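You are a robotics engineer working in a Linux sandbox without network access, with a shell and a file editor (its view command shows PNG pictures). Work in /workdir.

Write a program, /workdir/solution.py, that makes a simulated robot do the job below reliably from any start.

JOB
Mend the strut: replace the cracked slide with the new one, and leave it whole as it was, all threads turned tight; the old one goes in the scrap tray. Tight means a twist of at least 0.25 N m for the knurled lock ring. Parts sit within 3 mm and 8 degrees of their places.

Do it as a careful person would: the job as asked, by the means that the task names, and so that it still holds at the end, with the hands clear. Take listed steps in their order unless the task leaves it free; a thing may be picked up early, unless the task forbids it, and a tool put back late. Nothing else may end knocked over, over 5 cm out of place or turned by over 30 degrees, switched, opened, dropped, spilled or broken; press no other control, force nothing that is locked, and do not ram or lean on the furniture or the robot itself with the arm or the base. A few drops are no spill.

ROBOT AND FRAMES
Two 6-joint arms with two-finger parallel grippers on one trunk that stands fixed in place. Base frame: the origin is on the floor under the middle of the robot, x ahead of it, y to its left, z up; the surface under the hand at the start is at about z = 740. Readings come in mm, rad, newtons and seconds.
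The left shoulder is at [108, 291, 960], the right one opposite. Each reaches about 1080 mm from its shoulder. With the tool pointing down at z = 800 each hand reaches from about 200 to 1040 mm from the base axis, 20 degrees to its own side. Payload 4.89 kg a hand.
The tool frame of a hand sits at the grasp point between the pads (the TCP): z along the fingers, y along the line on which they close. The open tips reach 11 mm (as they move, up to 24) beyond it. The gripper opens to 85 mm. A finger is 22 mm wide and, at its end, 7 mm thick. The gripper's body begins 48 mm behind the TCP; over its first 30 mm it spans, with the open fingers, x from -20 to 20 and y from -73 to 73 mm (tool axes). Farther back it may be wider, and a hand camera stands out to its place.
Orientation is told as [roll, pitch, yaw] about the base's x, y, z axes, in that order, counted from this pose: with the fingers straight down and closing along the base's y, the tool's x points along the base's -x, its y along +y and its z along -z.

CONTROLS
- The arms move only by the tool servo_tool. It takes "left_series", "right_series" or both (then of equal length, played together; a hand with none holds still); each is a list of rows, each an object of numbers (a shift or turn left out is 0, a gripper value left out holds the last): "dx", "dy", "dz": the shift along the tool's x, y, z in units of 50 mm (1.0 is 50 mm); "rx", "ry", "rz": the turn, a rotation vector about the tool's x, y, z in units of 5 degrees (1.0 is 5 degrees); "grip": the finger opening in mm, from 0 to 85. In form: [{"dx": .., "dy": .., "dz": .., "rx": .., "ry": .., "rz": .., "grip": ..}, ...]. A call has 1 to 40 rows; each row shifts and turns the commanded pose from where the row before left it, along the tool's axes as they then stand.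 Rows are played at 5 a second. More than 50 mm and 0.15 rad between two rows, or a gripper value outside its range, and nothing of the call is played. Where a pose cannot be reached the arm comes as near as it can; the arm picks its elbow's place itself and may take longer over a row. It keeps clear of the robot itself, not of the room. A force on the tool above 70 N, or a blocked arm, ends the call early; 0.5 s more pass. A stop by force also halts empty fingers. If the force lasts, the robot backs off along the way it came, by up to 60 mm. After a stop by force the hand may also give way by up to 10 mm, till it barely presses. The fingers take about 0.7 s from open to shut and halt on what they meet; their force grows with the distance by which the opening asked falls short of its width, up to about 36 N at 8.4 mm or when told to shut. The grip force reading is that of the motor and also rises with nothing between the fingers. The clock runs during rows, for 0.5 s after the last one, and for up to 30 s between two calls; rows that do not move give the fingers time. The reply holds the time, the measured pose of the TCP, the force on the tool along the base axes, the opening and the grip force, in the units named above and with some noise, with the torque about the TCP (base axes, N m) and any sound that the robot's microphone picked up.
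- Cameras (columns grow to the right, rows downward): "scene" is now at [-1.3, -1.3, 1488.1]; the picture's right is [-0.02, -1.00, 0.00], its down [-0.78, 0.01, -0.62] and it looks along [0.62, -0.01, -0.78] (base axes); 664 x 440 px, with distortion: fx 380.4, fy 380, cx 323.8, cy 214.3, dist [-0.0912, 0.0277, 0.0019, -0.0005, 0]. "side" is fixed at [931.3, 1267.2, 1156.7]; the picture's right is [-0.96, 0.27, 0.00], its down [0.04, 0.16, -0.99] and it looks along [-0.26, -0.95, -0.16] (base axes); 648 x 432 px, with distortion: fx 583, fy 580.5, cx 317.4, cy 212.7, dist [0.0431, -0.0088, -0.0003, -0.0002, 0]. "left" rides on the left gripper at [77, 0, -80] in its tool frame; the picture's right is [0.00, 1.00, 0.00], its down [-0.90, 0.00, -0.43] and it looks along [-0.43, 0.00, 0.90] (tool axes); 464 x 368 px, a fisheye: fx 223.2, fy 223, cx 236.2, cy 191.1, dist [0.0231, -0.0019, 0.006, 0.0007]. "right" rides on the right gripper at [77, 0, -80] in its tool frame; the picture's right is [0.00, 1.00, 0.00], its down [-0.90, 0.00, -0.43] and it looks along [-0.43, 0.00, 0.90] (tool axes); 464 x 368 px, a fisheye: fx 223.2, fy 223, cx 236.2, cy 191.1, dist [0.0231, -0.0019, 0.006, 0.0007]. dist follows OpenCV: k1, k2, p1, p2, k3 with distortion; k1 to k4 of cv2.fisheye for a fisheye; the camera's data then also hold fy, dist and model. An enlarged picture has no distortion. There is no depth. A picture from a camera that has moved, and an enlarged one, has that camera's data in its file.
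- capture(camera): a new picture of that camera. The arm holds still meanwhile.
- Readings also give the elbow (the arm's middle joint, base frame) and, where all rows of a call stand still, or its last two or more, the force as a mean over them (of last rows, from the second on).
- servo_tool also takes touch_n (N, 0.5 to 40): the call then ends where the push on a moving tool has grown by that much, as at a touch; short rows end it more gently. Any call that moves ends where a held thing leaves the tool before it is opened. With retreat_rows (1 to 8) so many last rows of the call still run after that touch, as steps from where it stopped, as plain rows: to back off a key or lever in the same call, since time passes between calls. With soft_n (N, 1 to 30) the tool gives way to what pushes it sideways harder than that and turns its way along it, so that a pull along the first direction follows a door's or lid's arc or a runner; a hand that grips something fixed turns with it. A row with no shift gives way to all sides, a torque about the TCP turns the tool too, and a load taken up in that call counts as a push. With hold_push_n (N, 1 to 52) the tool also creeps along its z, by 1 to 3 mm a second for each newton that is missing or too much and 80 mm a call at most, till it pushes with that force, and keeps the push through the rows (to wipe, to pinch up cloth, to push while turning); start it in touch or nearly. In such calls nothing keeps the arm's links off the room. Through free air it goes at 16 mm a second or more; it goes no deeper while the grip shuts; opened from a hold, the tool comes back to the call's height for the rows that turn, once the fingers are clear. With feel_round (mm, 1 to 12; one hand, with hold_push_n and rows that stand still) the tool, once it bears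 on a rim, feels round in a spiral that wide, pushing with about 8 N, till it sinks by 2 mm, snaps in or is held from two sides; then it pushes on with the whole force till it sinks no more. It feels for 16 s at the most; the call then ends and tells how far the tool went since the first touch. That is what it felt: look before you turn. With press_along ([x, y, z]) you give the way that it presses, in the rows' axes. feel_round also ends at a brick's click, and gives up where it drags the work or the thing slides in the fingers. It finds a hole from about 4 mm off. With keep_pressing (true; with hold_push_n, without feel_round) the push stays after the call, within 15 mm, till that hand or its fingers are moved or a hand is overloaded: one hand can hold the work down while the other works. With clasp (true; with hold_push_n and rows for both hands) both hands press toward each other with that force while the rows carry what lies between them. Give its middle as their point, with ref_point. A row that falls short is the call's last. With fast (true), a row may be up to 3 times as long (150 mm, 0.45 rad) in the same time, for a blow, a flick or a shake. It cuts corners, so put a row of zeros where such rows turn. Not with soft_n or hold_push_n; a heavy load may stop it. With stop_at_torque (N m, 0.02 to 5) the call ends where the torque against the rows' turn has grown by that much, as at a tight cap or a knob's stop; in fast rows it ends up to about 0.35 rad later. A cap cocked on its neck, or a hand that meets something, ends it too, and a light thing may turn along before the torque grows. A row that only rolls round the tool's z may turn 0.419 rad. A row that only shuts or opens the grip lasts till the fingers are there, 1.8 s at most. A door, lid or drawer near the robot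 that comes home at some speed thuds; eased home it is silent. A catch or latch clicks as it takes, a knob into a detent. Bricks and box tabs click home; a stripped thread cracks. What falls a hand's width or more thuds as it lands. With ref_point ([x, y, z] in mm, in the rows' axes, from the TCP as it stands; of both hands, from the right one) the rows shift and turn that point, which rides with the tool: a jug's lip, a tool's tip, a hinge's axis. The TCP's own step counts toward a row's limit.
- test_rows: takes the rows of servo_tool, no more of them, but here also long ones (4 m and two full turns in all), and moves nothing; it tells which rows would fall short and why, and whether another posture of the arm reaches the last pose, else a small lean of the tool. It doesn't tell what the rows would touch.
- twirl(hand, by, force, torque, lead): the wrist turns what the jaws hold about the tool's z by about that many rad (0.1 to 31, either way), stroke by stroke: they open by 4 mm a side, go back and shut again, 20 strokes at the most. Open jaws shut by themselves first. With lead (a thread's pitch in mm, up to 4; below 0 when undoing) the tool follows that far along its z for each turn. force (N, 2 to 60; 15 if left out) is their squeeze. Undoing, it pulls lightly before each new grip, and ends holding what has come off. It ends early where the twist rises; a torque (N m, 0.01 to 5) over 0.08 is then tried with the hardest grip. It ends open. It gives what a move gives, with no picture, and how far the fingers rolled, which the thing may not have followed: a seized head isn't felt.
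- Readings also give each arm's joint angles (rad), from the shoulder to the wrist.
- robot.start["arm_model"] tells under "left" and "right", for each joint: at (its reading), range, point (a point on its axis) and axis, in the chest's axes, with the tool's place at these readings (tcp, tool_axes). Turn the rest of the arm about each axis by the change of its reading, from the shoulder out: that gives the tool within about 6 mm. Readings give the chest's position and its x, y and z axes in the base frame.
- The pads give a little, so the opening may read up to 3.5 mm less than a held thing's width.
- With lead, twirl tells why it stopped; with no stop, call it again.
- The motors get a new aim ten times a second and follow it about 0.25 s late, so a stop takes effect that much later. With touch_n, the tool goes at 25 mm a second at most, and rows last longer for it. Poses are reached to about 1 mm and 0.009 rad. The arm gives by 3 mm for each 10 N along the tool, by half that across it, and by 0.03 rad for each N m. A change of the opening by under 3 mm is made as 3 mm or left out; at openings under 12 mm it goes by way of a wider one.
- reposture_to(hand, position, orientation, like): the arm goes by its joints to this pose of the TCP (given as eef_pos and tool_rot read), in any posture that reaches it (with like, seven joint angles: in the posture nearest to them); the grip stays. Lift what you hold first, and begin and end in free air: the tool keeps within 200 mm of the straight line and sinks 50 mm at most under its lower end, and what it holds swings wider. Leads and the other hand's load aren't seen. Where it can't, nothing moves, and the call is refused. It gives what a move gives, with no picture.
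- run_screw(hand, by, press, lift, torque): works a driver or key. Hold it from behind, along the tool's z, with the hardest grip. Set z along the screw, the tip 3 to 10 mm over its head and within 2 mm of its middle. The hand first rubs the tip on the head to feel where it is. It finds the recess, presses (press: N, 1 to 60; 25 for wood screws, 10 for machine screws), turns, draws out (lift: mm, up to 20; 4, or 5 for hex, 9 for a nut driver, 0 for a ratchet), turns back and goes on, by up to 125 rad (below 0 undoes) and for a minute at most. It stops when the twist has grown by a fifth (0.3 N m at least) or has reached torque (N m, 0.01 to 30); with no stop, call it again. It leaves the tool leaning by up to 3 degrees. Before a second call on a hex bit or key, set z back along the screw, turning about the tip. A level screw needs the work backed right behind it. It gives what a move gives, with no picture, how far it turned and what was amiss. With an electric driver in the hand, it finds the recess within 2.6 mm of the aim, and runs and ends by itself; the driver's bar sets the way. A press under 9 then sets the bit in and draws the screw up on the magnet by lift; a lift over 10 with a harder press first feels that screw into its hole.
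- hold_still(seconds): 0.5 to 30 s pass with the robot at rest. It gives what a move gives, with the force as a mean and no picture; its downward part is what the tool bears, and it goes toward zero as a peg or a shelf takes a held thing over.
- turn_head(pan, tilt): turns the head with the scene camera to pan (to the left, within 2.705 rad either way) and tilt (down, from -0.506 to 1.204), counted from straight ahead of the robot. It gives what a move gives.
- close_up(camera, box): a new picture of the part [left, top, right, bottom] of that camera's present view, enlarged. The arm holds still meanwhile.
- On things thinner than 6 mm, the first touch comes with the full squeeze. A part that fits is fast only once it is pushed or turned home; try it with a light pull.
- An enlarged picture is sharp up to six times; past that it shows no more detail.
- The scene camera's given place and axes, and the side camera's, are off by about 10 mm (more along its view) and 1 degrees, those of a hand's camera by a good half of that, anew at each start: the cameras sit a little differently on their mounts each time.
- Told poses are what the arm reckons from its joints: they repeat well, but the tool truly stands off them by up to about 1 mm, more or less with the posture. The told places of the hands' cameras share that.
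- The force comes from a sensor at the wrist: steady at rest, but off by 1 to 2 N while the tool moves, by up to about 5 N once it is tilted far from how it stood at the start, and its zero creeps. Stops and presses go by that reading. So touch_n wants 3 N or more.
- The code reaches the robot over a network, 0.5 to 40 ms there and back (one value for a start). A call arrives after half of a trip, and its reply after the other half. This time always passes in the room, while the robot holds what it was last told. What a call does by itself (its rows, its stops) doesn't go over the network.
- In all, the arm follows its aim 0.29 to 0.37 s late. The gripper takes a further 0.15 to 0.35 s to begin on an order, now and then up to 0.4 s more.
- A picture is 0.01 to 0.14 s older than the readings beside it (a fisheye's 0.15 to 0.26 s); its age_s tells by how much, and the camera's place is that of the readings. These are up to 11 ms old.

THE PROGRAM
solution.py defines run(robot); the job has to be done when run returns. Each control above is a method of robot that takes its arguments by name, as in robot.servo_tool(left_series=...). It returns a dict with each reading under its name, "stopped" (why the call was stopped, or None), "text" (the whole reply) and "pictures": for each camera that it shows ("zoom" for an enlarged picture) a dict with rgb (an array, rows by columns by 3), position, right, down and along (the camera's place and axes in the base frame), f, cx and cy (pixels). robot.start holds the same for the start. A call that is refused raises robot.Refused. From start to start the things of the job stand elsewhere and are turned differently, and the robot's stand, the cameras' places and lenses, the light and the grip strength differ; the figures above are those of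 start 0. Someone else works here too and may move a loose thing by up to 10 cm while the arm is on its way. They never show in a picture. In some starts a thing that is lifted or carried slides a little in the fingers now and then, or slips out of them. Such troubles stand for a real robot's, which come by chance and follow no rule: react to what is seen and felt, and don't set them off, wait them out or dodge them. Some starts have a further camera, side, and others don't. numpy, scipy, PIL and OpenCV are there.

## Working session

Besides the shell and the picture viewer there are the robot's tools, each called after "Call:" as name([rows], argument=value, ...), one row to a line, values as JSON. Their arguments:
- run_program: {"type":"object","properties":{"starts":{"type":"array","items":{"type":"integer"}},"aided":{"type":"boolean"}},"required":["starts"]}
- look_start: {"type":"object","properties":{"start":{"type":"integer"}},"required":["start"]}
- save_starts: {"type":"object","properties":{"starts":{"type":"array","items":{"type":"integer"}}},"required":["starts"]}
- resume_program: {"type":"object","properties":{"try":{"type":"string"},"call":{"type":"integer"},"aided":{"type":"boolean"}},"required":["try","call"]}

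Start 0 reads:
t: 0.0
left_eef_pos: [614.9, 484.7, 1098.5]
left_tool_rot: [0.0, 0.0, 0.0]
left_ft_force: [-0.1, -0.1, -0.1]
left_ft_torque: [0.02, -0.02, 0.0]
left_gripper_width: 85.1
left_grip_force: 0.0
left_joint angles: [-0.358, 0.124, 0.0, 1.553, 1.677, 1.571, -0.36]
left_elbow: [111.9, 432.1, 1381.8]
right_eef_pos: [551.0, -102.0, 1095.4]
right_tool_rot: [0.002, 0.0, 0.0]
right_ft_force: [0.1, -0.1, 0.0]
right_ft_torque: [0.02, 0.02, 0.0]
right_gripper_width: 85.1
right_grip_force: 0.0
right_joint angles: [0.344, 0.188, 0.0, 1.485, 1.674, 1.571, 0.344]
right_elbow: [132.0, -387.0, 1378.0]
chest position: [-0.0, 0.1, 959.8]
chest axes: [[1.0, 0.0, 0.0], [0.0, 1.0, 0.0], [0.0, 0.0, 1.0]]
head pan, tilt: [-0.016, 0.902]
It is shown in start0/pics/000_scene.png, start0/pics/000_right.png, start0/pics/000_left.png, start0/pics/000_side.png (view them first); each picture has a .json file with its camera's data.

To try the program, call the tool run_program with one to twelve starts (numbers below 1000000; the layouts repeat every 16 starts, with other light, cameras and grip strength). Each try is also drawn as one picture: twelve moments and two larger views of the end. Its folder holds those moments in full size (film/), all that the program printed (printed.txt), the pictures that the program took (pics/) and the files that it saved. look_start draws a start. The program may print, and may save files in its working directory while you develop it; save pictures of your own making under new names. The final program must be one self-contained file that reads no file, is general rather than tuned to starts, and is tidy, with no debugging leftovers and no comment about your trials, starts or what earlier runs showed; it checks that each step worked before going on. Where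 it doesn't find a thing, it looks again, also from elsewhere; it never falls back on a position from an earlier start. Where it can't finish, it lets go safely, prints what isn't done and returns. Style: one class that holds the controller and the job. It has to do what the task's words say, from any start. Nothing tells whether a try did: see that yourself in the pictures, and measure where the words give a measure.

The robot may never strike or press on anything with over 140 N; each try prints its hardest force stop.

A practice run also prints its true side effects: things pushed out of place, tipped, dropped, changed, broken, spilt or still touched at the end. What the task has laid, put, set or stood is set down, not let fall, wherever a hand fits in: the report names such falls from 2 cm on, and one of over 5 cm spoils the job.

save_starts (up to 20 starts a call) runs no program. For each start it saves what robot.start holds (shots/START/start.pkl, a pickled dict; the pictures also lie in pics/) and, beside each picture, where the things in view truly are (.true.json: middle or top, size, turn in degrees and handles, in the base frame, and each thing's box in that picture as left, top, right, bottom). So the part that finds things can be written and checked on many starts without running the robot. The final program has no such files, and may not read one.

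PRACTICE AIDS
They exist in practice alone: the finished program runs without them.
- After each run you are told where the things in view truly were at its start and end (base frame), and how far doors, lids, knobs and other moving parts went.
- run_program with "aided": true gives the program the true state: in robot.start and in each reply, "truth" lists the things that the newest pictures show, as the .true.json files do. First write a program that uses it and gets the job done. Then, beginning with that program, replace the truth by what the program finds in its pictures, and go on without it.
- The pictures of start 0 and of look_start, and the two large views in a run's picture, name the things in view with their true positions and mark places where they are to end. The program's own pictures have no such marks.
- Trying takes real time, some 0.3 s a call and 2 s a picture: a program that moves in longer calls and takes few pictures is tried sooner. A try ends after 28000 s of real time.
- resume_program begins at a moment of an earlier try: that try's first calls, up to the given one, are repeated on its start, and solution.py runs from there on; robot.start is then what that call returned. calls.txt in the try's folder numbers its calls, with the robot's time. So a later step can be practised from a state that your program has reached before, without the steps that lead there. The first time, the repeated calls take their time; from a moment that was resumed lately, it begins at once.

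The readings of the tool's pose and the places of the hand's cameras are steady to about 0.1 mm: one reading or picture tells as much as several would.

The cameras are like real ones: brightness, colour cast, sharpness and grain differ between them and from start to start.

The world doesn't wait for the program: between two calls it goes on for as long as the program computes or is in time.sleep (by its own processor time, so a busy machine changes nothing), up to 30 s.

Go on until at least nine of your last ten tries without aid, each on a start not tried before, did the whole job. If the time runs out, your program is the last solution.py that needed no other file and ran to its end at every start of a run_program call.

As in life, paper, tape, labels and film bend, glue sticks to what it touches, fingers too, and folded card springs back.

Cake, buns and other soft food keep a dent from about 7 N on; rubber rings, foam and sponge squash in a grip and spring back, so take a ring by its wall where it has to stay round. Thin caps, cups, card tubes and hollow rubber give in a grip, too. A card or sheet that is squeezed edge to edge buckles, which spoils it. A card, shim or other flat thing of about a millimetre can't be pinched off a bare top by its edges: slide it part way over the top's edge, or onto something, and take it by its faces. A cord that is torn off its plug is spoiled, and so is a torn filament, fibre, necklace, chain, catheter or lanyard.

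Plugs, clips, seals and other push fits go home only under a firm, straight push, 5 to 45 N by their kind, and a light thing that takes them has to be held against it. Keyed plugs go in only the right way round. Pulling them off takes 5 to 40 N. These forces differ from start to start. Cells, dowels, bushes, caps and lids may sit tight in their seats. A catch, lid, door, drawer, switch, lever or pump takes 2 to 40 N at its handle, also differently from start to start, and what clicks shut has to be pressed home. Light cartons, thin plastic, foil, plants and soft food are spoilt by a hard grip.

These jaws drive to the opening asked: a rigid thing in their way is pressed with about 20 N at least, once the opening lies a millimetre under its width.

```bash
cd /workdir; ls -laR . | head -50; cat start0/pics/*.json; nproc; free -g; python3 -c "import numpy, scipy, cv2, PIL; print(numpy.__version__, scipy.__version__, cv2.__version__, PIL.__version__)"
```

```text
.:
total 16
drwxr-xr-x  4 agent agent 4096 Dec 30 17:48 .
drwxr-xr-x 22 root  root  4096 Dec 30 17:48 ..
drwxr-xr-x  2 agent agent 4096 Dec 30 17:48 pics
drwxr-xr-x  3 agent agent 4096 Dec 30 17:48 start0

./pics:
total 8
drwxr-xr-x 2 agent agent 4096 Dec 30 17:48 .
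drwxr-xr-x 4 agent agent 4096 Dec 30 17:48 ..

./start0:
total 12
drwxr-xr-x 3 agent agent 4096 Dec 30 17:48 .
drwxr-xr-x 4 agent agent 4096 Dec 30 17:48 ..
drwxr-xr-x 2 agent agent 4096 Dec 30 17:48 pics

./start0/pics:
total 1340
drwxr-xr-x 2 agent agent   4096 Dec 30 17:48 .
drwxr-xr-x 3 agent agent   4096 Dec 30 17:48 ..
-rw-r--r-- 1 agent agent    268 Jan  1  1970 000_left.json
-rw-r--r-- 1 agent agent 241474 Jan  1  1970 000_left.png
-rw-r--r-- 1 agent agent    269 Jan  1  1970 000_right.json
-rw-r--r-- 1 agent agent 259173 Jan  1  1970 000_right.png
-rw-r--r-- 1 agent agent    271 Jan  1  1970 000_scene.json
-rw-r--r-- 1 agent agent 445457 Jan  1  1970 000_scene.png
-rw-r--r-- 1 agent agent    275 Jan  1  1970 000_side.json
-rw-r--r-- 1 agent agent 394748 Jan  1  1970 000_side.png
{"position": [537.6, 484.3, 1178.0], "right": [0.0014, 1.0, -0.0003], "down": [0.9023, -0.0012, 0.431], "along": [0.431, -0.0009, -0.9023], "f": 223.2, "cx": 236.2, "cy": 191.1, "fy": 223.0, "dist": [0.0231, -0.0019, 0.006, 0.0007], "model": "fisheye", "age_s": 0.185}{"position": [473.6, -101.9, 1175.1], "right": [0.0012, 1.0, 0.0008], "down": [0.9026, -0.0014, 0.4306], "along": [0.4306, 0.0001, -0.9026], "f": 223.2, "cx": 236.2, "cy": 191.1, "fy": 223.0, "dist": [0.0231, -0.0019, 0.006, 0.0007], "model": "fisheye", "age_s": 0.221}{"position": [-1.3, -1.3, 1488.1], "right": [-0.0153, -0.9999, 0.0], "down": [-0.7845, 0.012, -0.62], "along": [0.6199, -0.0095, -0.7846], "f": 380.4, "cx": 323.8, "cy": 214.3, "fy": 380.0, "dist": [-0.0912, 0.0277, 0.0019, -0.0005, 0], "model": "radial", "age_s": 0.022}{"position": [931.3, 1267.2, 1156.7], "right": [-0.964, 0.2657, 0.0], "down": [0.0428, 0.1554, -0.9869], "along": [-0.2622, -0.9514, -0.1612], "f": 583.0, "cx": 317.4, "cy": 212.7, "fy": 580.5,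 "dist": [0.0431, -0.0088, -0.0003, -0.0002, 0], "model": "radial", "age_s": 0.05}2
               total        used        free      shared  buff/cache   available
Mem:               3           0           3           0           0           3
Swap:              0           0           0
2.3.5 1.16.1 4.12.0 12.3.0
```

View /workdir/start0/pics/000_scene.png

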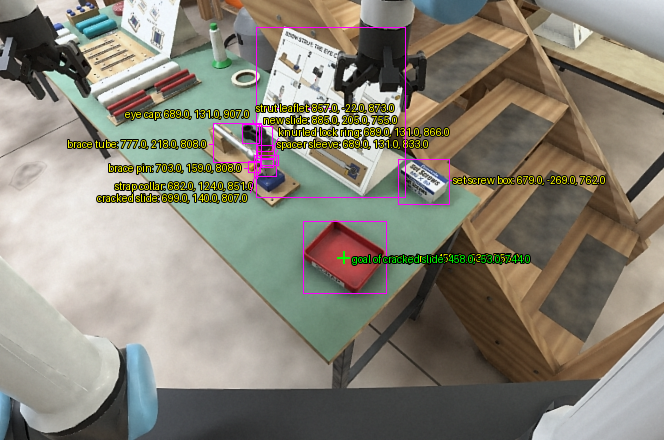

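View /workdir/start0/pics/000_right.png

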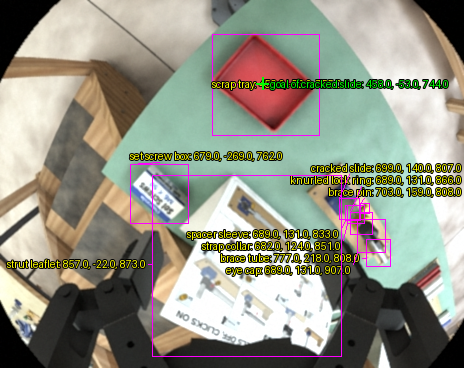

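View /workdir/start0/pics/000_left.png

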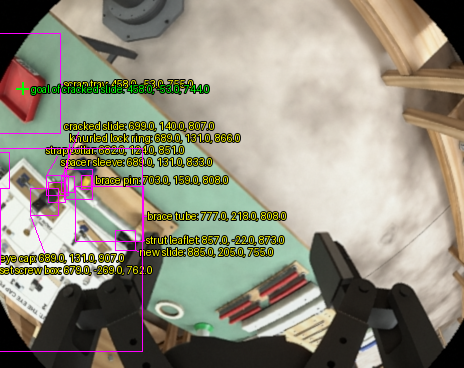

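View /workdir/start0/pics/000_side.png

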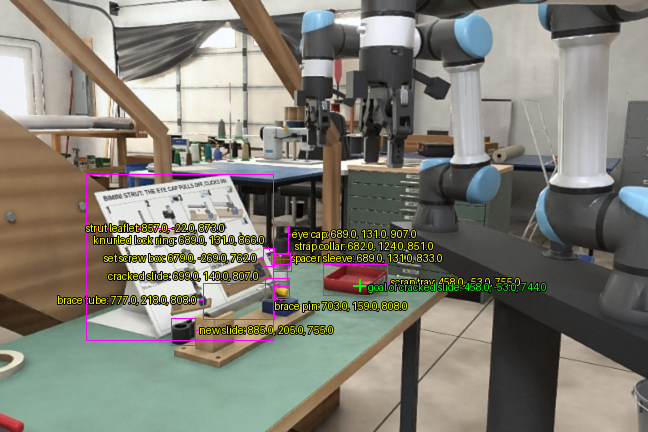

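Call:
save_starts(starts=[0,1,2,3,4,5,6,7,8,9,10,11,12,13,14,15])

```text
shots/0: start.pkl, pics/000_scene.true.json, pics/000_right.true.json, pics/000_left.true.json, pics/000_side.true.json
shots/1: start.pkl, pics/000_scene.true.json, pics/000_right.true.json, pics/000_left.true.json, pics/000_side.true.json
shots/2: start.pkl, pics/000_scene.true.json, pics/000_right.true.json, pics/000_left.true.json, pics/000_side.true.json
shots/3: start.pkl, pics/000_scene.true.json, pics/000_right.true.json, pics/000_left.true.json, pics/000_side.true.json
shots/4: start.pkl, pics/000_scene.true.json, pics/000_right.true.json, pics/000_left.true.json, pics/000_side.true.json
shots/5: start.pkl, pics/000_scene.true.json, pics/000_right.true.json, pics/000_left.true.json, pics/000_side.true.json
shots/6: start.pkl, pics/000_scene.true.json, pics/000_right.true.json, pics/000_left.true.json, pics/000_side.true.json
shots/7: start.pkl, pics/000_scene.true.json, pics/000_right.true.json, pics/000_left.true.json, pics/000_side.true.json
shots/8: start.pkl, pics/000_scene.true.json, pics/000_right.true.json, pics/000_left.true.json, pics/000_side.true.json
shots/9: start.pkl, pics/000_scene.true.json, pics/000_right.true.json, pics/000_left.true.json, pics/000_side.true.json
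shots/10: start.pkl, pics/000_scene.true.json, pics/000_right.true.json, pics/000_left.true.json, pics/000_side.true.json
shots/11: start.pkl, pics/000_scene.true.json, pics/000_right.true.json, pics/000_left.true.json, pics/000_side.true.json
shots/12: start.pkl, pics/000_scene.true.json, pics/000_right.true.json, pics/000_left.true.json, pics/000_side.true.json
shots/13: start.pkl, pics/000_scene.true.json, pics/000_right.true.json, pics/000_left.true.json, pics/000_side.true.json
shots/14: start.pkl, pics/000_scene.true.json, pics/000_right.true.json, pics/000_left.true.json, pics/000_side.true.json
shots/15: start.pkl, pics/000_scene.true.json, pics/000_right.true.json, pics/000_left.true.json, pics/000_side.true.json
```

```bash
cd /workdir; ls -R shots/0; cat shots/0/pics/000_scene.true.json; python3 -c "
import pickle
s=pickle.load(open('shots/0/start.pkl','rb'))
for k,v in s.items():
    if k!='pictures': print(k, v)
    else:
        for c,p in v.items(): print(c,{a:(b if a!='rgb' else b.shape) for a,b in p.items()})
"
```

```text
shots/0:
pics
start.pkl

shots/0/pics:
000_left.json
000_left.png
000_left.true.json
000_right.json
000_right.png
000_right.true.json
000_scene.json
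000_scene.png
000_scene.true.json
000_side.json
000_side.png
000_side.true.json
{"time_s": 0.0, "things": [{"name": "new slide", "centre": [885.0, 205.0, 755.0], "size": [61.0, 32.0, 30.0], "yaw": 53.0, "tilt": 0, "foot_top_z": [740.0, 770.0], "box": [242, 124, 259, 143]}, {"name": "brace tube", "centre": [777.0, 218.0, 808.0], "size": [212.0, 28.0, 28.0], "yaw": -135.0, "tilt": 0, "foot_top_z": [794.0, 822.0], "box": [213, 123, 261, 162]}, {"name": "brace pin", "centre": [703.0, 159.0, 808.0], "size": [15.0, 15.0, 51.0], "yaw": -135.0, "tilt": 93, "foot_top_z": [799.0, 817.0], "box": [248, 161, 260, 172]}, {"name": "spacer sleeve", "centre": [689.0, 131.0, 833.0], "size": [30.0, 29.0, 22.0], "yaw": -135.0, "tilt": 0, "foot_top_z": [822.0, 844.0], "box": [261, 159, 273, 167]}, {"name": "strap collar", "centre": [682.0, 124.0, 851.0], "size": [53.0, 30.0, 14.0], "yaw": -135.0, "tilt": 0, "foot_top_z": [844.0, 858.0], "box": [260, 155, 278, 165]}, {"name": "knurled lock ring", "centre": [689.0, 131.0, 866.0], "size": [38.0, 36.0, 16.0], "yaw": -135.0, "tilt": 0, "foot_top_z": [858.0, 874.0], "box": [257, 145, 274, 158]}, {"name": "eye cap", "centre": [689.0, 131.0, 907.0], "size": [31.0, 31.0, 54.0], "yaw": -135.0, "tilt": 0, "foot_top_z": [880.0, 934.0], "box": [256, 126, 272, 151]}, {"name": "cracked slide", "centre": [699.0, 140.0, 807.0], "size": [61.0, 32.0, 30.0], "yaw": -135.0, "tilt": 0, "foot_top_z": [792.0, 822.0], "box": [254, 155, 276, 176]}, {"name": "scrap tray", "top": [458.0, -53.0, 744.0], "size": [138.0, 108.0], "yaw": -129.0}, {"name": "scrap tray", "centre": [458.0, -53.0, 755.0], "size": [150.0, 120.0, 30.0], "yaw": -129.0, "tilt": 0, "foot_top_z": [740.0, 770.0], "box": [303, 221, 386, 293]}, {"name": "set screw box", "centre": [679.0, -269.0, 762.0],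 "size": [110.0, 60.0, 45.0], "yaw": -138.0, "tilt": 0, "foot_top_z": [740.0, 785.0], "box": [398, 159, 449, 204]}, {"name": "strut leaflet", "centre": [857.0, -22.0, 873.0], "size": [420.0, 193.0, 265.0], "yaw": -133.0, "tilt": 0, "foot_top_z": [740.0, 1005.0], "box": [256, 27, 405, 197]}]}stopped None
text t: 0.0
left_eef_pos: [614.9, 484.7, 1098.5]
left_tool_rot: [0.0, 0.0, 0.0]
left_ft_force: [-0.1, -0.1, -0.1]
left_ft_torque: [0.02, -0.02, 0.0]
left_gripper_width: 85.1
left_grip_force: 0.0
left_joint angles: [-0.358, 0.124, 0.0, 1.553, 1.677, 1.571, -0.36]
left_elbow: [111.9, 432.1, 1381.8]
right_eef_pos: [551.0, -102.0, 1095.4]
right_tool_rot: [0.002, 0.0, 0.0]
right_ft_force: [0.1, -0.1, 0.0]
right_ft_torque: [0.02, 0.02, 0.0]
right_gripper_width: 85.1
right_grip_force: 0.0
right_joint angles: [0.344, 0.188, 0.0, 1.485, 1.674, 1.571, 0.344]
right_elbow: [132.0, -387.0, 1378.0]
chest position: [-0.0, 0.1, 959.8]
chest axes: [[1.0, 0.0, 0.0], [0.0, 1.0, 0.0], [0.0, 0.0, 1.0]]
head pan, tilt: [-0.016, 0.902]
t 0.0
left_eef_pos [614.9, 484.7, 1098.5]
left_tool_rot [0.0, 0.0, 0.0]
left_ft_force [-0.1, -0.1, -0.1]
left_ft_torque [0.02, -0.02, 0.0]
left_gripper_width 85.1
left_grip_force 0.0
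left_joint angles [-0.358, 0.124, 0.0, 1.553, 1.677, 1.571, -0.36]
left_elbow [111.9, 432.1, 1381.8]
right_eef_pos [551.0, -102.0, 1095.4]
right_tool_rot [0.002, 0.0, 0.0]
right_ft_force [0.1, -0.1, 0.0]
right_ft_torque [0.02, 0.02, 0.0]
right_gripper_width 85.1
right_grip_force 0.0
right_joint angles [0.344, 0.188, 0.0, 1.485, 1.674, 1.571, 0.344]
right_elbow [132.0, -387.0, 1378.0]
chest position [-0.0, 0.1, 959.8]
chest axes [[1.0, 0.0, 0.0], [0.0, 1.0, 0.0], [0.0, 0.0, 1.0]]
head pan, tilt [-0.016, 0.902]
scene {'position': array([-1.3000e+00, -1.3000e+00,  1.4881e+03]), 'right': array([-0.0153, -0.9999,  0.    ]), 'down': array([-0.7845,  0.012 , -0.62  ]), 'along': array([ 0.6199, -0.0095, -0.7846]), 'f': 380.4, 'cx': 323.8, 'cy': 214.3, 'fy': 380.0, 'dist': array([-0.0912,  0.0277,  0.0019, -0.0005,  0.    ]), 'model': 'radial', 'age_s': 0.022, 'rgb': (440, 664, 3)}
right {'position': array([ 473.6, -101.9, 1175.1]), 'right': array([1.2e-03, 1.0e+00, 8.0e-04]), 'down': array([ 0.9026, -0.0014,  0.4306]), 'along': array([ 4.306e-01,  1.000e-04, -9.026e-01]), 'f': 223.2, 'cx': 236.2, 'cy': 191.1, 'fy': 223.0, 'dist': array([ 0.0231, -0.0019,  0.006 ,  0.0007]), 'model': 'fisheye', 'age_s': 0.221, 'rgb': (368, 464, 3)}
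left {'position': array([ 537.6,  484.3, 1178. ]), 'right': array([ 1.4e-03,  1.0e+00, -3.0e-04]), 'down': array([ 0.9023, -0.0012,  0.431 ]), 'along': array([ 4.310e-01, -9.000e-04, -9.023e-01]), 'f': 223.2, 'cx': 236.2, 'cy': 191.1, 'fy': 223.0, 'dist': array([ 0.0231, -0.0019,  0.006 ,  0.0007]), 'model': 'fisheye', 'age_s': 0.185, 'rgb': (368, 464, 3)}
side {'position': array([ 931.3, 1267.2, 1156.7]), 'right': array([-0.964 ,  0.2657,  0.    ]), 'down': array([ 0.0428,  0.1554, -0.9869]), 'along': array([-0.2622, -0.9514, -0.1612]), 'f': 583.0, 'cx': 317.4, 'cy': 212.7, 'fy': 580.5, 'dist': array([ 0.0431, -0.0088, -0.0003, -0.0002,  0.    ]), 'model': 'radial', 'age_s': 0.05, 'rgb': (432, 648, 3)}
arm_model {'left': {'at': [-0.35849, 0.12374, 0.00017, 1.55282, 1.67691, 1.57045, -0.35867], 'range': [[-2.96706, 2.96706], [-1.65806, 1.95477], [0.0, 0.0], [0.03491, 2.86234], [-1.15192, 4.76475], [-2.96706, 2.96706], [-3.05433, 3.05433]], 'point': [[60.0, 420.0, 0.0], [108.4, 290.8, 0.0], [108.4, 290.8, 0.0], [111.6, 431.8, 421.8], [476.6, 568.6, 380.4], [521.2, 449.7, 380.4], [614.8, 484.7, 280.4]], 'axis': [[0.0, 0.0, -1.0], [-0.3508, 0.9364, 0.0], [0.0, 0.0, 0.0], [-0.3508, 0.9364, 0.0], [0.3508, -0.9364, 0.0], [0.9364, 0.3508, 0.0003], [-0.0004, 0.0002, 1.0]], 'slides': [False, False, False, False, False, False, False], 'tcp': [614.9, 484.7, 138.3], 'tool_axes': [[-1.0, 0.0003, -0.0004], [0.0003, 1.0, -0.0002], [0.0004, -0.0002, -1.0]]}, 'right': {'at': [0.34348, 0.18815, 0.0, 1.48475, 1.67325, 1.56992, 0.34348], 'range': [[-2.96706, 2.96706], [-1.65806, 1.95477], [0.0, 0.0], [0.03491, 2.86234], [-1.15192, 4.76475], [-2.96706, 2.96706], [-3.05433, 3.05433]], 'point': [[60.0, -420.0, 0.0], [13.5, -290.1, 0.0], [13.5, -290.1, 0.0], [132.5, -386.6, 417.5], [499.6, -255.3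, 377.5], [456.9, -135.7, 377.5], [551.0, -101.9, 277.6]], 'axis': [[0.0, 0.0, 1.0], [-0.3368, 0.9416, 0.0], [0.0, 0.0, 0.0], [-0.3368, 0.9416, 0.0], [0.3368, -0.9416, 0.0], [-0.9416, -0.3368, -0.0004], [0.0001, 0.0009, -1.0]], 'slides': [False, False, False, False, False, False, False], 'tcp': [551.0, -101.8, 135.5], 'tool_axes': [[-1.0, -0.0001, -0.0001], [-0.0001, 1.0, 0.0009], [0.0001, 0.0009, -1.0]]}}
```

```bash
cd /workdir; python3 -c "
import pickle, json, glob
for i in range(16):
    s=pickle.load(open(f'shots/{i}/start.pkl','rb'))
    print('==',i, s['left_eef_pos'], s['right_eef_pos'], s['head pan, tilt'], s['chest position'], list(s['pictures'].keys()), s['pictures']['scene']['position'])
    seen={}
    for f in glob.glob(f'shots/{i}/pics/*.true.json'):
        for t in json.load(open(f))['things']:
            if 'centre' in t: seen[t['name']]=t
    for n,t in sorted(seen.items()):
        print('   ',n.ljust(20), t['centre'], t['size'], t['yaw'], t['tilt'], t['foot_top_z'])
"
```

```text
== 0 [614.9, 484.7, 1098.5] [551.0, -102.0, 1095.4] [-0.016, 0.902] [-0.0, 0.1, 959.8] ['scene', 'right', 'left', 'side'] [-1.3000e+00 -1.3000e+00  1.4881e+03]
    brace pin            [703.0, 159.0, 808.0] [15.0, 15.0, 51.0] -135.0 93 [799.0, 817.0]
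    brace tube           [777.0, 218.0, 808.0] [212.0, 28.0, 28.0] -135.0 0 [794.0, 822.0]
    cracked slide        [699.0, 140.0, 807.0] [61.0, 32.0, 30.0] -135.0 0 [792.0, 822.0]
    eye cap              [689.0, 131.0, 907.0] [31.0, 31.0, 54.0] -135.0 0 [880.0, 934.0]
    knurled lock ring    [689.0, 131.0, 866.0] [38.0, 36.0, 16.0] -135.0 0 [858.0, 874.0]
    new slide            [885.0, 205.0, 755.0] [61.0, 32.0, 30.0] 53.0 0 [740.0, 770.0]
    scrap tray           [458.0, -53.0, 755.0] [150.0, 120.0, 30.0] -129.0 0 [740.0, 770.0]
    set screw box        [679.0, -269.0, 762.0] [110.0, 60.0, 45.0] -138.0 0 [740.0, 785.0]
    spacer sleeve        [689.0, 131.0, 833.0] [30.0, 29.0, 22.0] -135.0 0 [822.0, 844.0]
    strap collar         [682.0, 124.0, 851.0] [53.0, 30.0, 14.0] -135.0 0 [844.0, 858.0]
    strut leaflet        [857.0, -22.0, 873.0] [420.0, 193.0, 265.0] -133.0 0 [740.0, 1005.0]
== 1 [559.0, 40.3, 1084.8] [437.6, -401.2, 1109.7] [-0.246, 0.84] [0.0, -0.0, 960.0] ['scene', 'right', 'left', 'side'] [ 2.0000e-01 -2.1600e+01  1.4935e+03]
    brace pin            [710.0, -184.0, 808.0] [15.0, 15.0, 51.0] -180.0 93 [799.0, 817.0]
    brace tube           [804.0, -195.0, 808.0] [212.0, 28.0, 28.0] -180.0 0 [794.0, 822.0]
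    cracked slide        [694.0, -195.0, 807.0] [61.0, 32.0, 30.0] -180.0 0 [792.0, 822.0]
    eye cap              [680.0, -195.0, 907.0] [31.0, 31.0, 54.0] -180.0 0 [880.0, 934.0]
    knurled lock ring    [680.0, -195.0, 866.0] [38.0, 36.0, 16.0] -180.0 0 [858.0, 874.0]
    new slide            [1014.0, -188.0, 755.0] [61.0, 32.0, 30.0] -25.0 0 [740.0, 770.0]
    scrap tray           [386.0, -190.0, 755.0] [150.0, 120.0, 30.0] -164.0 0 [740.0, 770.0]
    set screw box        [390.0, -470.0, 762.0] [110.0, 60.0, 45.0] 177.0 0 [740.0, 785.0]
    spacer sleeve        [680.0, -195.0, 833.0] [30.0, 29.0, 22.0] -180.0 0 [822.0, 844.0]
    strap collar         [670.0, -195.0, 851.0] [53.0, 30.0, 14.0] -180.0 0 [844.0, 858.0]
    strut leaflet        [713.0, -395.0, 873.0] [420.0, 193.0, 265.0] 171.0 0 [740.0, 1005.0]
== 2 [472.3, 44.9, 1151.0] [552.4, -389.7, 1174.4] [-0.237, 0.864] [-0.1, -0.3, 960.0] ['scene', 'right', 'left', 'side'] [-1.2000e+00 -2.0500e+01  1.4913e+03]
    brace pin            [760.0, -234.0, 808.0] [15.0, 15.0, 51.0] -180.0 93 [799.0, 817.0]
    brace tube           [854.0, -245.0, 808.0] [212.0, 28.0, 28.0] -180.0 0 [794.0, 822.0]
    cracked slide        [744.0, -245.0, 807.0] [61.0, 32.0, 30.0] -180.0 0 [792.0, 822.0]
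    eye cap              [730.0, -245.0, 907.0] [31.0, 31.0, 54.0] -180.0 0 [880.0, 934.0]
    knurled lock ring    [730.0, -245.0, 866.0] [38.0, 36.0, 16.0] -180.0 0 [858.0, 874.0]
    new slide            [875.0, -104.0, 755.0] [61.0, 32.0, 30.0] -95.0 0 [740.0, 770.0]
    set screw box        [440.0, -520.0, 762.0] [110.0, 60.0, 45.0] 177.0 0 [740.0, 785.0]
    spacer sleeve        [730.0, -245.0, 833.0] [30.0, 29.0, 22.0] -180.0 0 [822.0, 844.0]
    strap collar         [720.0, -245.0, 851.0] [53.0, 30.0, 14.0] -180.0 0 [844.0, 858.0]
    strut leaflet        [758.0, -428.0, 873.0] [420.0, 193.0, 265.0] -179.0 0 [740.0, 1005.0]
== 3 [474.0, -12.4, 1130.1] [412.1, -543.2, 1173.4] [-0.508, 0.803] [0.1, -0.1, 959.9] ['scene', 'right', 'left', 'side'] [  -6.5  -44.2 1496.7]
    brace pin            [660.0, -384.0, 808.0] [15.0, 15.0, 51.0] -180.0 93 [799.0, 817.0]
    brace tube           [754.0, -395.0, 808.0] [212.0, 28.0, 28.0] -180.0 0 [794.0, 822.0]
    cracked slide        [644.0, -395.0, 807.0] [61.0, 32.0, 30.0] -180.0 0 [792.0, 822.0]
    eye cap              [630.0, -395.0, 907.0] [31.0, 31.0, 54.0] -180.0 0 [880.0, 934.0]
    knurled lock ring    [630.0, -395.0, 866.0] [38.0, 36.0, 16.0] -180.0 0 [858.0, 874.0]
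    new slide            [1048.0, -461.0, 755.0] [61.0, 32.0, 30.0] 9.0 0 [740.0, 770.0]
    set screw box        [340.0, -670.0, 762.0] [110.0, 60.0, 45.0] 177.0 0 [740.0, 785.0]
    spacer sleeve        [630.0, -395.0, 833.0] [30.0, 29.0, 22.0] -180.0 0 [822.0, 844.0]
    strap collar         [620.0, -395.0, 851.0] [53.0, 30.0, 14.0] -180.0 0 [844.0, 858.0]
== 4 [473.3, -31.4, 1107.2] [426.0, -446.9, 1116.4] [-0.428, 0.843] [-0.0, 0.1, 960.1] ['scene', 'right', 'left', 'side'] [  -5.4  -36.7 1493.2]
    brace pin            [660.0, -334.0, 808.0] [15.0, 15.0, 51.0] -180.0 93 [799.0, 817.0]
    brace tube           [754.0, -345.0, 808.0] [212.0, 28.0, 28.0] -180.0 0 [794.0, 822.0]
    cracked slide        [644.0, -345.0, 807.0] [61.0, 32.0, 30.0] -180.0 0 [792.0, 822.0]
    eye cap              [630.0, -345.0, 907.0] [31.0, 31.0, 54.0] -180.0 0 [880.0, 934.0]
    knurled lock ring    [630.0, -345.0, 866.0] [38.0, 36.0, 16.0] -180.0 0 [858.0, 874.0]
    new slide            [1088.0, -260.0, 755.0] [61.0, 32.0, 30.0] 111.0 0 [740.0, 770.0]
    scrap tray           [385.0, -308.0, 755.0] [150.0, 120.0, 30.0] 150.0 0 [740.0, 770.0]
    set screw box        [340.0, -620.0, 762.0] [110.0, 60.0, 45.0] 177.0 0 [740.0, 785.0]
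    spacer sleeve        [630.0, -345.0, 833.0] [30.0, 29.0, 22.0] -180.0 0 [822.0, 844.0]
    strap collar         [620.0, -345.0, 851.0] [53.0, 30.0, 14.0] -180.0 0 [844.0, 858.0]
    strut leaflet        [632.0, -560.0, 873.0] [420.0, 193.0, 265.0] -177.0 0 [740.0, 1005.0]
== 5 [624.6, 455.4, 1135.0] [551.1, -102.7, 1135.5] [0.112, 0.782] [0.1, -0.0, 960.0] ['scene', 'right', 'left', 'side'] [   5.6   10.3 1498.6]
    brace pin            [774.0, 159.0, 808.0] [15.0, 15.0, 51.0] -135.0 93 [799.0, 817.0]
    brace tube           [848.0, 218.0, 808.0] [212.0, 28.0, 28.0] -135.0 0 [794.0, 822.0]
    cracked slide        [770.0, 140.0, 807.0] [61.0, 32.0, 30.0] -135.0 0 [792.0, 822.0]
    eye cap              [760.0, 131.0, 907.0] [31.0, 31.0, 54.0] -135.0 0 [880.0, 934.0]
    knurled lock ring    [760.0, 131.0, 866.0] [38.0, 36.0, 16.0] -135.0 0 [858.0, 874.0]
    new slide            [1047.0, 408.0, 755.0] [61.0, 32.0, 30.0] -136.0 0 [740.0, 770.0]
    scrap tray           [622.0, -11.0, 755.0] [150.0, 120.0, 30.0] -112.0 0 [740.0, 770.0]
    spacer sleeve        [760.0, 131.0, 833.0] [30.0, 29.0, 22.0] -135.0 0 [822.0, 844.0]
    strap collar         [753.0, 124.0, 851.0] [53.0, 30.0, 14.0] -135.0 0 [844.0, 858.0]
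== 6 [455.9, 529.8, 1120.3] [474.5, 18.3, 1102.5] [0.389, 0.791] [0.0, -0.0, 960.1] ['scene', 'right', 'left', 'side'] [-1.200e+00  3.480e+01  1.498e+03]
    brace pin            [703.0, 372.0, 808.0] [15.0, 15.0, 51.0] -135.0 93 [799.0, 817.0]
    brace tube           [777.0, 431.0, 808.0] [212.0, 28.0, 28.0] -135.0 0 [794.0, 822.0]
    cracked slide        [699.0, 353.0, 807.0] [61.0, 32.0, 30.0] -135.0 0 [792.0, 822.0]
    eye cap              [689.0, 343.0, 907.0] [31.0, 31.0, 54.0] -135.0 0 [880.0, 934.0]
    knurled lock ring    [689.0, 343.0, 866.0] [38.0, 36.0, 16.0] -135.0 0 [858.0, 874.0]
    new slide            [773.0, 666.0, 755.0] [61.0, 32.0, 30.0] -138.0 0 [740.0, 770.0]
    scrap tray           [607.0, 189.0, 755.0] [150.0, 120.0, 30.0] -145.0 0 [740.0, 770.0]
    set screw box        [679.0, -57.0, 762.0] [110.0, 60.0, 45.0] -138.0 0 [740.0, 785.0]
    spacer sleeve        [689.0, 343.0, 833.0] [30.0, 29.0, 22.0] -135.0 0 [822.0, 844.0]
    strap collar         [682.0, 336.0, 851.0] [53.0, 30.0, 14.0] -135.0 0 [844.0, 858.0]
== 7 [613.0, 513.5, 1136.6] [472.3, -40.2, 1130.8] [0.223, 0.78] [0.0, -0.1, 960.1] ['scene', 'right', 'left', 'side'] [   4.    20.4 1498.8]
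    brace pin            [774.0, 230.0, 808.0] [15.0, 15.0, 51.0] -135.0 93 [799.0, 817.0]
    brace tube           [848.0, 289.0, 808.0] [212.0, 28.0, 28.0] -135.0 0 [794.0, 822.0]
    cracked slide        [770.0, 211.0, 807.0] [61.0, 32.0, 30.0] -135.0 0 [792.0, 822.0]
    eye cap              [760.0, 202.0, 907.0] [31.0, 31.0, 54.0] -135.0 0 [880.0, 934.0]
    knurled lock ring    [760.0, 202.0, 866.0] [38.0, 36.0, 16.0] -135.0 0 [858.0, 874.0]
    new slide            [1059.0, 521.0, 755.0] [61.0, 32.0, 30.0] 177.0 0 [740.0, 770.0]
    scrap tray           [585.0, 108.0, 755.0] [150.0, 120.0, 30.0] -135.0 0 [740.0, 770.0]
    spacer sleeve        [760.0, 202.0, 833.0] [30.0, 29.0, 22.0] -135.0 0 [822.0, 844.0]
    strap collar         [753.0, 194.0, 851.0] [53.0, 30.0, 14.0] -135.0 0 [844.0, 858.0]
== 8 [473.3, -32.2, 1142.7] [443.6, -458.3, 1110.6] [-0.562, 0.782] [0.1, -0.0, 960.1] ['scene', 'right', 'left', 'side'] [  -7.9  -49.1 1498.7]
    brace pin            [760.0, -334.0, 808.0] [15.0, 15.0, 51.0] -180.0 93 [799.0, 817.0]
    brace tube           [854.0, -345.0, 808.0] [212.0, 28.0, 28.0] -180.0 0 [794.0, 822.0]
    cracked slide        [744.0, -345.0, 807.0] [61.0, 32.0, 30.0] -180.0 0 [792.0, 822.0]
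    eye cap              [730.0, -345.0, 907.0] [31.0, 31.0, 54.0] -180.0 0 [880.0, 934.0]
    knurled lock ring    [730.0, -345.0, 866.0] [38.0, 36.0, 16.0] -180.0 0 [858.0, 874.0]
    new slide            [1052.0, -302.0, 755.0] [61.0, 32.0, 30.0] 21.0 0 [740.0, 770.0]
    scrap tray           [493.0, -437.0, 755.0] [150.0, 120.0, 30.0] -140.0 0 [740.0, 770.0]
    set screw box        [440.0, -620.0, 762.0] [110.0, 60.0, 45.0] 177.0 0 [740.0, 785.0]
    spacer sleeve        [730.0, -345.0, 833.0] [30.0, 29.0, 22.0] -180.0 0 [822.0, 844.0]
    strap collar         [720.0, -345.0, 851.0] [53.0, 30.0, 14.0] -180.0 0 [844.0, 858.0]
== 9 [647.2, 436.0, 1084.7] [556.6, -66.5, 1089.2] [0.112, 0.874] [0.2, -0.0, 959.9] ['scene', 'right', 'left', 'side'] [   0.     9.6 1490.4]
    brace pin            [703.0, 159.0, 808.0] [15.0, 15.0, 51.0] -135.0 93 [799.0, 817.0]
    brace tube           [777.0, 218.0, 808.0] [212.0, 28.0, 28.0] -135.0 0 [794.0, 822.0]
    cracked slide        [699.0, 140.0, 807.0] [61.0, 32.0, 30.0] -135.0 0 [792.0, 822.0]
    eye cap              [689.0, 131.0, 907.0] [31.0, 31.0, 54.0] -135.0 0 [880.0, 934.0]
    knurled lock ring    [689.0, 131.0, 866.0] [38.0, 36.0, 16.0] -135.0 0 [858.0, 874.0]
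    new slide            [886.0, 484.0, 755.0] [61.0, 32.0, 30.0] 31.0 0 [740.0, 770.0]
    scrap tray           [459.0, -78.0, 755.0] [150.0, 120.0, 30.0] -132.0 0 [740.0, 770.0]
    set screw box        [679.0, -269.0, 762.0] [110.0, 60.0, 45.0] -138.0 0 [740.0, 785.0]
    spacer sleeve        [689.0, 131.0, 833.0] [30.0, 29.0, 22.0] -135.0 0 [822.0, 844.0]
    strap collar         [682.0, 124.0, 851.0] [53.0, 30.0, 14.0] -135.0 0 [844.0, 858.0]
    strut leaflet        [900.0, 40.0, 873.0] [420.0, 193.0, 265.0] -142.0 0 [740.0, 1005.0]
== 10 [465.0, 93.2, 1170.8] [504.3, -324.3, 1151.1] [-0.225, 0.915] [0.0, 0.1, 960.2] ['scene', 'right', 'left', 'side'] [  -4.2  -18.7 1487. ]
    brace pin            [710.0, -184.0, 808.0] [15.0, 15.0, 51.0] -180.0 93 [799.0, 817.0]
    brace tube           [804.0, -195.0, 808.0] [212.0, 28.0, 28.0] -180.0 0 [794.0, 822.0]
    cracked slide        [694.0, -195.0, 807.0] [61.0, 32.0, 30.0] -180.0 0 [792.0, 822.0]
    eye cap              [680.0, -195.0, 907.0] [31.0, 31.0, 54.0] -180.0 0 [880.0, 934.0]
    knurled lock ring    [680.0, -195.0, 866.0] [38.0, 36.0, 16.0] -180.0 0 [858.0, 874.0]
    new slide            [943.0, -52.0, 755.0] [61.0, 32.0, 30.0] -153.0 0 [740.0, 770.0]
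    set screw box        [390.0, -470.0, 762.0] [110.0, 60.0, 45.0] 177.0 0 [740.0, 785.0]
    spacer sleeve        [680.0, -195.0, 833.0] [30.0, 29.0, 22.0] -180.0 0 [822.0, 844.0]
    strap collar         [670.0, -195.0, 851.0] [53.0, 30.0, 14.0] -180.0 0 [844.0, 858.0]
    strut leaflet        [684.0, -398.0, 873.0] [420.0, 193.0, 265.0] -176.0 0 [740.0, 1005.0]
== 11 [466.7, 85.5, 1151.6] [471.1, -419.5, 1086.1] [-0.368, 0.89] [0.0, -0.2, 960.0] ['scene', 'right', 'left', 'side'] [  -6.1  -30.9 1489.1]
    brace pin            [710.0, -184.0, 808.0] [15.0, 15.0, 51.0] -180.0 93 [799.0, 817.0]
    brace tube           [804.0, -195.0, 808.0] [212.0, 28.0, 28.0] -180.0 0 [794.0, 822.0]
    cracked slide        [694.0, -195.0, 807.0] [61.0, 32.0, 30.0] -180.0 0 [792.0, 822.0]
    eye cap              [680.0, -195.0, 907.0] [31.0, 31.0, 54.0] -180.0 0 [880.0, 934.0]
    knurled lock ring    [680.0, -195.0, 866.0] [38.0, 36.0, 16.0] -180.0 0 [858.0, 874.0]
    new slide            [751.0, -274.0, 755.0] [61.0, 32.0, 30.0] 117.0 0 [740.0, 770.0]
    scrap tray           [416.0, -183.0, 755.0] [150.0, 120.0, 30.0] -158.0 0 [740.0, 770.0]
    set screw box        [390.0, -470.0, 762.0] [110.0, 60.0, 45.0] 177.0 0 [740.0, 785.0]
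    spacer sleeve        [680.0, -195.0, 833.0] [30.0, 29.0, 22.0] -180.0 0 [822.0, 844.0]
    strap collar         [670.0, -195.0, 851.0] [53.0, 30.0, 14.0] -180.0 0 [844.0, 858.0]
    strut leaflet        [789.0, -435.0, 873.0] [420.0, 193.0, 265.0] 179.0 0 [740.0, 1005.0]
== 12 [502.6, 320.3, 1089.5] [547.0, -122.5, 1143.0] [0.244, 0.874] [0.1, 0.1, 960.0] ['scene', 'right', 'left', 'side'] [  -2.    20.9 1490.4]
    brace pin            [703.0, 159.0, 808.0] [15.0, 15.0, 51.0] -135.0 93 [799.0, 817.0]
    brace tube           [777.0, 218.0, 808.0] [212.0, 28.0, 28.0] -135.0 0 [794.0, 822.0]
    cracked slide        [699.0, 140.0, 807.0] [61.0, 32.0, 30.0] -135.0 0 [792.0, 822.0]
    eye cap              [689.0, 131.0, 907.0] [31.0, 31.0, 54.0] -135.0 0 [880.0, 934.0]
    knurled lock ring    [689.0, 131.0, 866.0] [38.0, 36.0, 16.0] -135.0 0 [858.0, 874.0]
    new slide            [813.0, 390.0, 755.0] [61.0, 32.0, 30.0] 49.0 0 [740.0, 770.0]
    scrap tray           [490.0, 33.0, 755.0] [150.0, 120.0, 30.0] -151.0 0 [740.0, 770.0]
    set screw box        [679.0, -269.0, 762.0] [110.0, 60.0, 45.0] -138.0 0 [740.0, 785.0]
    spacer sleeve        [689.0, 131.0, 833.0] [30.0, 29.0, 22.0] -135.0 0 [822.0, 844.0]
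    strap collar         [682.0, 124.0, 851.0] [53.0, 30.0, 14.0] -135.0 0 [844.0, 858.0]
== 13 [554.2, 81.3, 1096.8] [449.7, -436.8, 1138.5] [-0.283, 0.829] [-0.1, -0.0, 960.2] ['scene', 'right', 'left', 'side'] [-1.0000e-01 -2.5000e+01  1.4944e+03]
    brace pin            [760.0, -234.0, 808.0] [15.0, 15.0, 51.0] -180.0 93 [799.0, 817.0]
    brace tube           [854.0, -245.0, 808.0] [212.0, 28.0, 28.0] -180.0 0 [794.0, 822.0]
    cracked slide        [744.0, -245.0, 807.0] [61.0, 32.0, 30.0] -180.0 0 [792.0, 822.0]
    eye cap              [730.0, -245.0, 907.0] [31.0, 31.0, 54.0] -180.0 0 [880.0, 934.0]
    knurled lock ring    [730.0, -245.0, 866.0] [38.0, 36.0, 16.0] -180.0 0 [858.0, 874.0]
    new slide            [1057.0, -206.0, 755.0] [61.0, 32.0, 30.0] 110.0 0 [740.0, 770.0]
    scrap tray           [456.0, -253.0, 755.0] [150.0, 120.0, 30.0] 178.0 0 [740.0, 770.0]
    set screw box        [440.0, -520.0, 762.0] [110.0, 60.0, 45.0] 177.0 0 [740.0, 785.0]
    spacer sleeve        [730.0, -245.0, 833.0] [30.0, 29.0, 22.0] -180.0 0 [822.0, 844.0]
    strap collar         [720.0, -245.0, 851.0] [53.0, 30.0, 14.0] -180.0 0 [844.0, 858.0]
== 14 [463.4, 439.0, 1130.1] [555.2, -75.3, 1103.3] [0.152, 0.864] [-0.1, 0.1, 959.9] ['scene', 'right', 'left', 'side'] [3.0000e-01 1.3200e+01 1.4913e+03]
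    brace pin            [703.0, 230.0, 808.0] [15.0, 15.0, 51.0] -135.0 93 [799.0, 817.0]
    brace tube           [777.0, 289.0, 808.0] [212.0, 28.0, 28.0] -135.0 0 [794.0, 822.0]
    cracked slide        [699.0, 211.0, 807.0] [61.0, 32.0, 30.0] -135.0 0 [792.0, 822.0]
    eye cap              [689.0, 202.0, 907.0] [31.0, 31.0, 54.0] -135.0 0 [880.0, 934.0]
    knurled lock ring    [689.0, 202.0, 866.0] [38.0, 36.0, 16.0] -135.0 0 [858.0, 874.0]
    new slide            [993.0, 499.0, 755.0] [61.0, 32.0, 30.0] 26.0 0 [740.0, 770.0]
    scrap tray           [492.0, 32.0, 755.0] [150.0, 120.0, 30.0] -148.0 0 [740.0, 770.0]
    set screw box        [679.0, -198.0, 762.0] [110.0, 60.0, 45.0] -138.0 0 [740.0, 785.0]
    spacer sleeve        [689.0, 202.0, 833.0] [30.0, 29.0, 22.0] -135.0 0 [822.0, 844.0]
    strap collar         [682.0, 194.0, 851.0] [53.0, 30.0, 14.0] -135.0 0 [844.0, 858.0]
== 15 [602.8, 503.9, 1094.4] [473.3, -30.1, 1149.1] [0.269, 0.829] [-0.1, 0.0, 960.1] ['scene', 'right', 'left', 'side'] [2.0000e-01 2.3800e+01 1.4945e+03]
    brace pin            [703.0, 159.0, 808.0] [15.0, 15.0, 51.0] -135.0 93 [799.0, 817.0]
    brace tube           [777.0, 218.0, 808.0] [212.0, 28.0, 28.0] -135.0 0 [794.0, 822.0]
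    cracked slide        [699.0, 140.0, 807.0] [61.0, 32.0, 30.0] -135.0 0 [792.0, 822.0]
    eye cap              [689.0, 131.0, 907.0] [31.0, 31.0, 54.0] -135.0 0 [880.0, 934.0]
    knurled lock ring    [689.0, 131.0, 866.0] [38.0, 36.0, 16.0] -135.0 0 [858.0, 874.0]
    new slide            [1014.0, 488.0, 755.0] [61.0, 32.0, 30.0] -83.0 0 [740.0, 770.0]
    scrap tray           [479.0, 95.0, 755.0] [150.0, 120.0, 30.0] -137.0 0 [740.0, 770.0]
    spacer sleeve        [689.0, 131.0, 833.0] [30.0, 29.0, 22.0] -135.0 0 [822.0, 844.0]
    strap collar         [682.0, 124.0, 851.0] [53.0, 30.0, 14.0] -135.0 0 [844.0, 858.0]
```

```bash
cd /workdir; mkdir -p view; python3 -c "
from PIL import Image
import pickle
for cam in ['scene']:
  for k in range(4):
    W=Image.new('RGB',(1400,960))
    for j in range(4):
        s=pickle.load(open(f'shots/{k*4+j}/start.pkl','rb'))
        im=Image.fromarray(s['pictures'][cam]['rgb'])
        print(im.size)
        W.paste(im,((j%2)*700,(j//2)*480))
    W.save(f'view/{cam}{k}.png')
"
```

```text
(664, 440)
(664, 440)
(664, 440)
(664, 440)
(664, 440)
(664, 440)
(664, 440)
(664, 440)
(664, 440)
(664, 440)
(664, 440)
(664, 440)
(664, 440)
(664, 440)
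(664, 440)
(664, 440)
```

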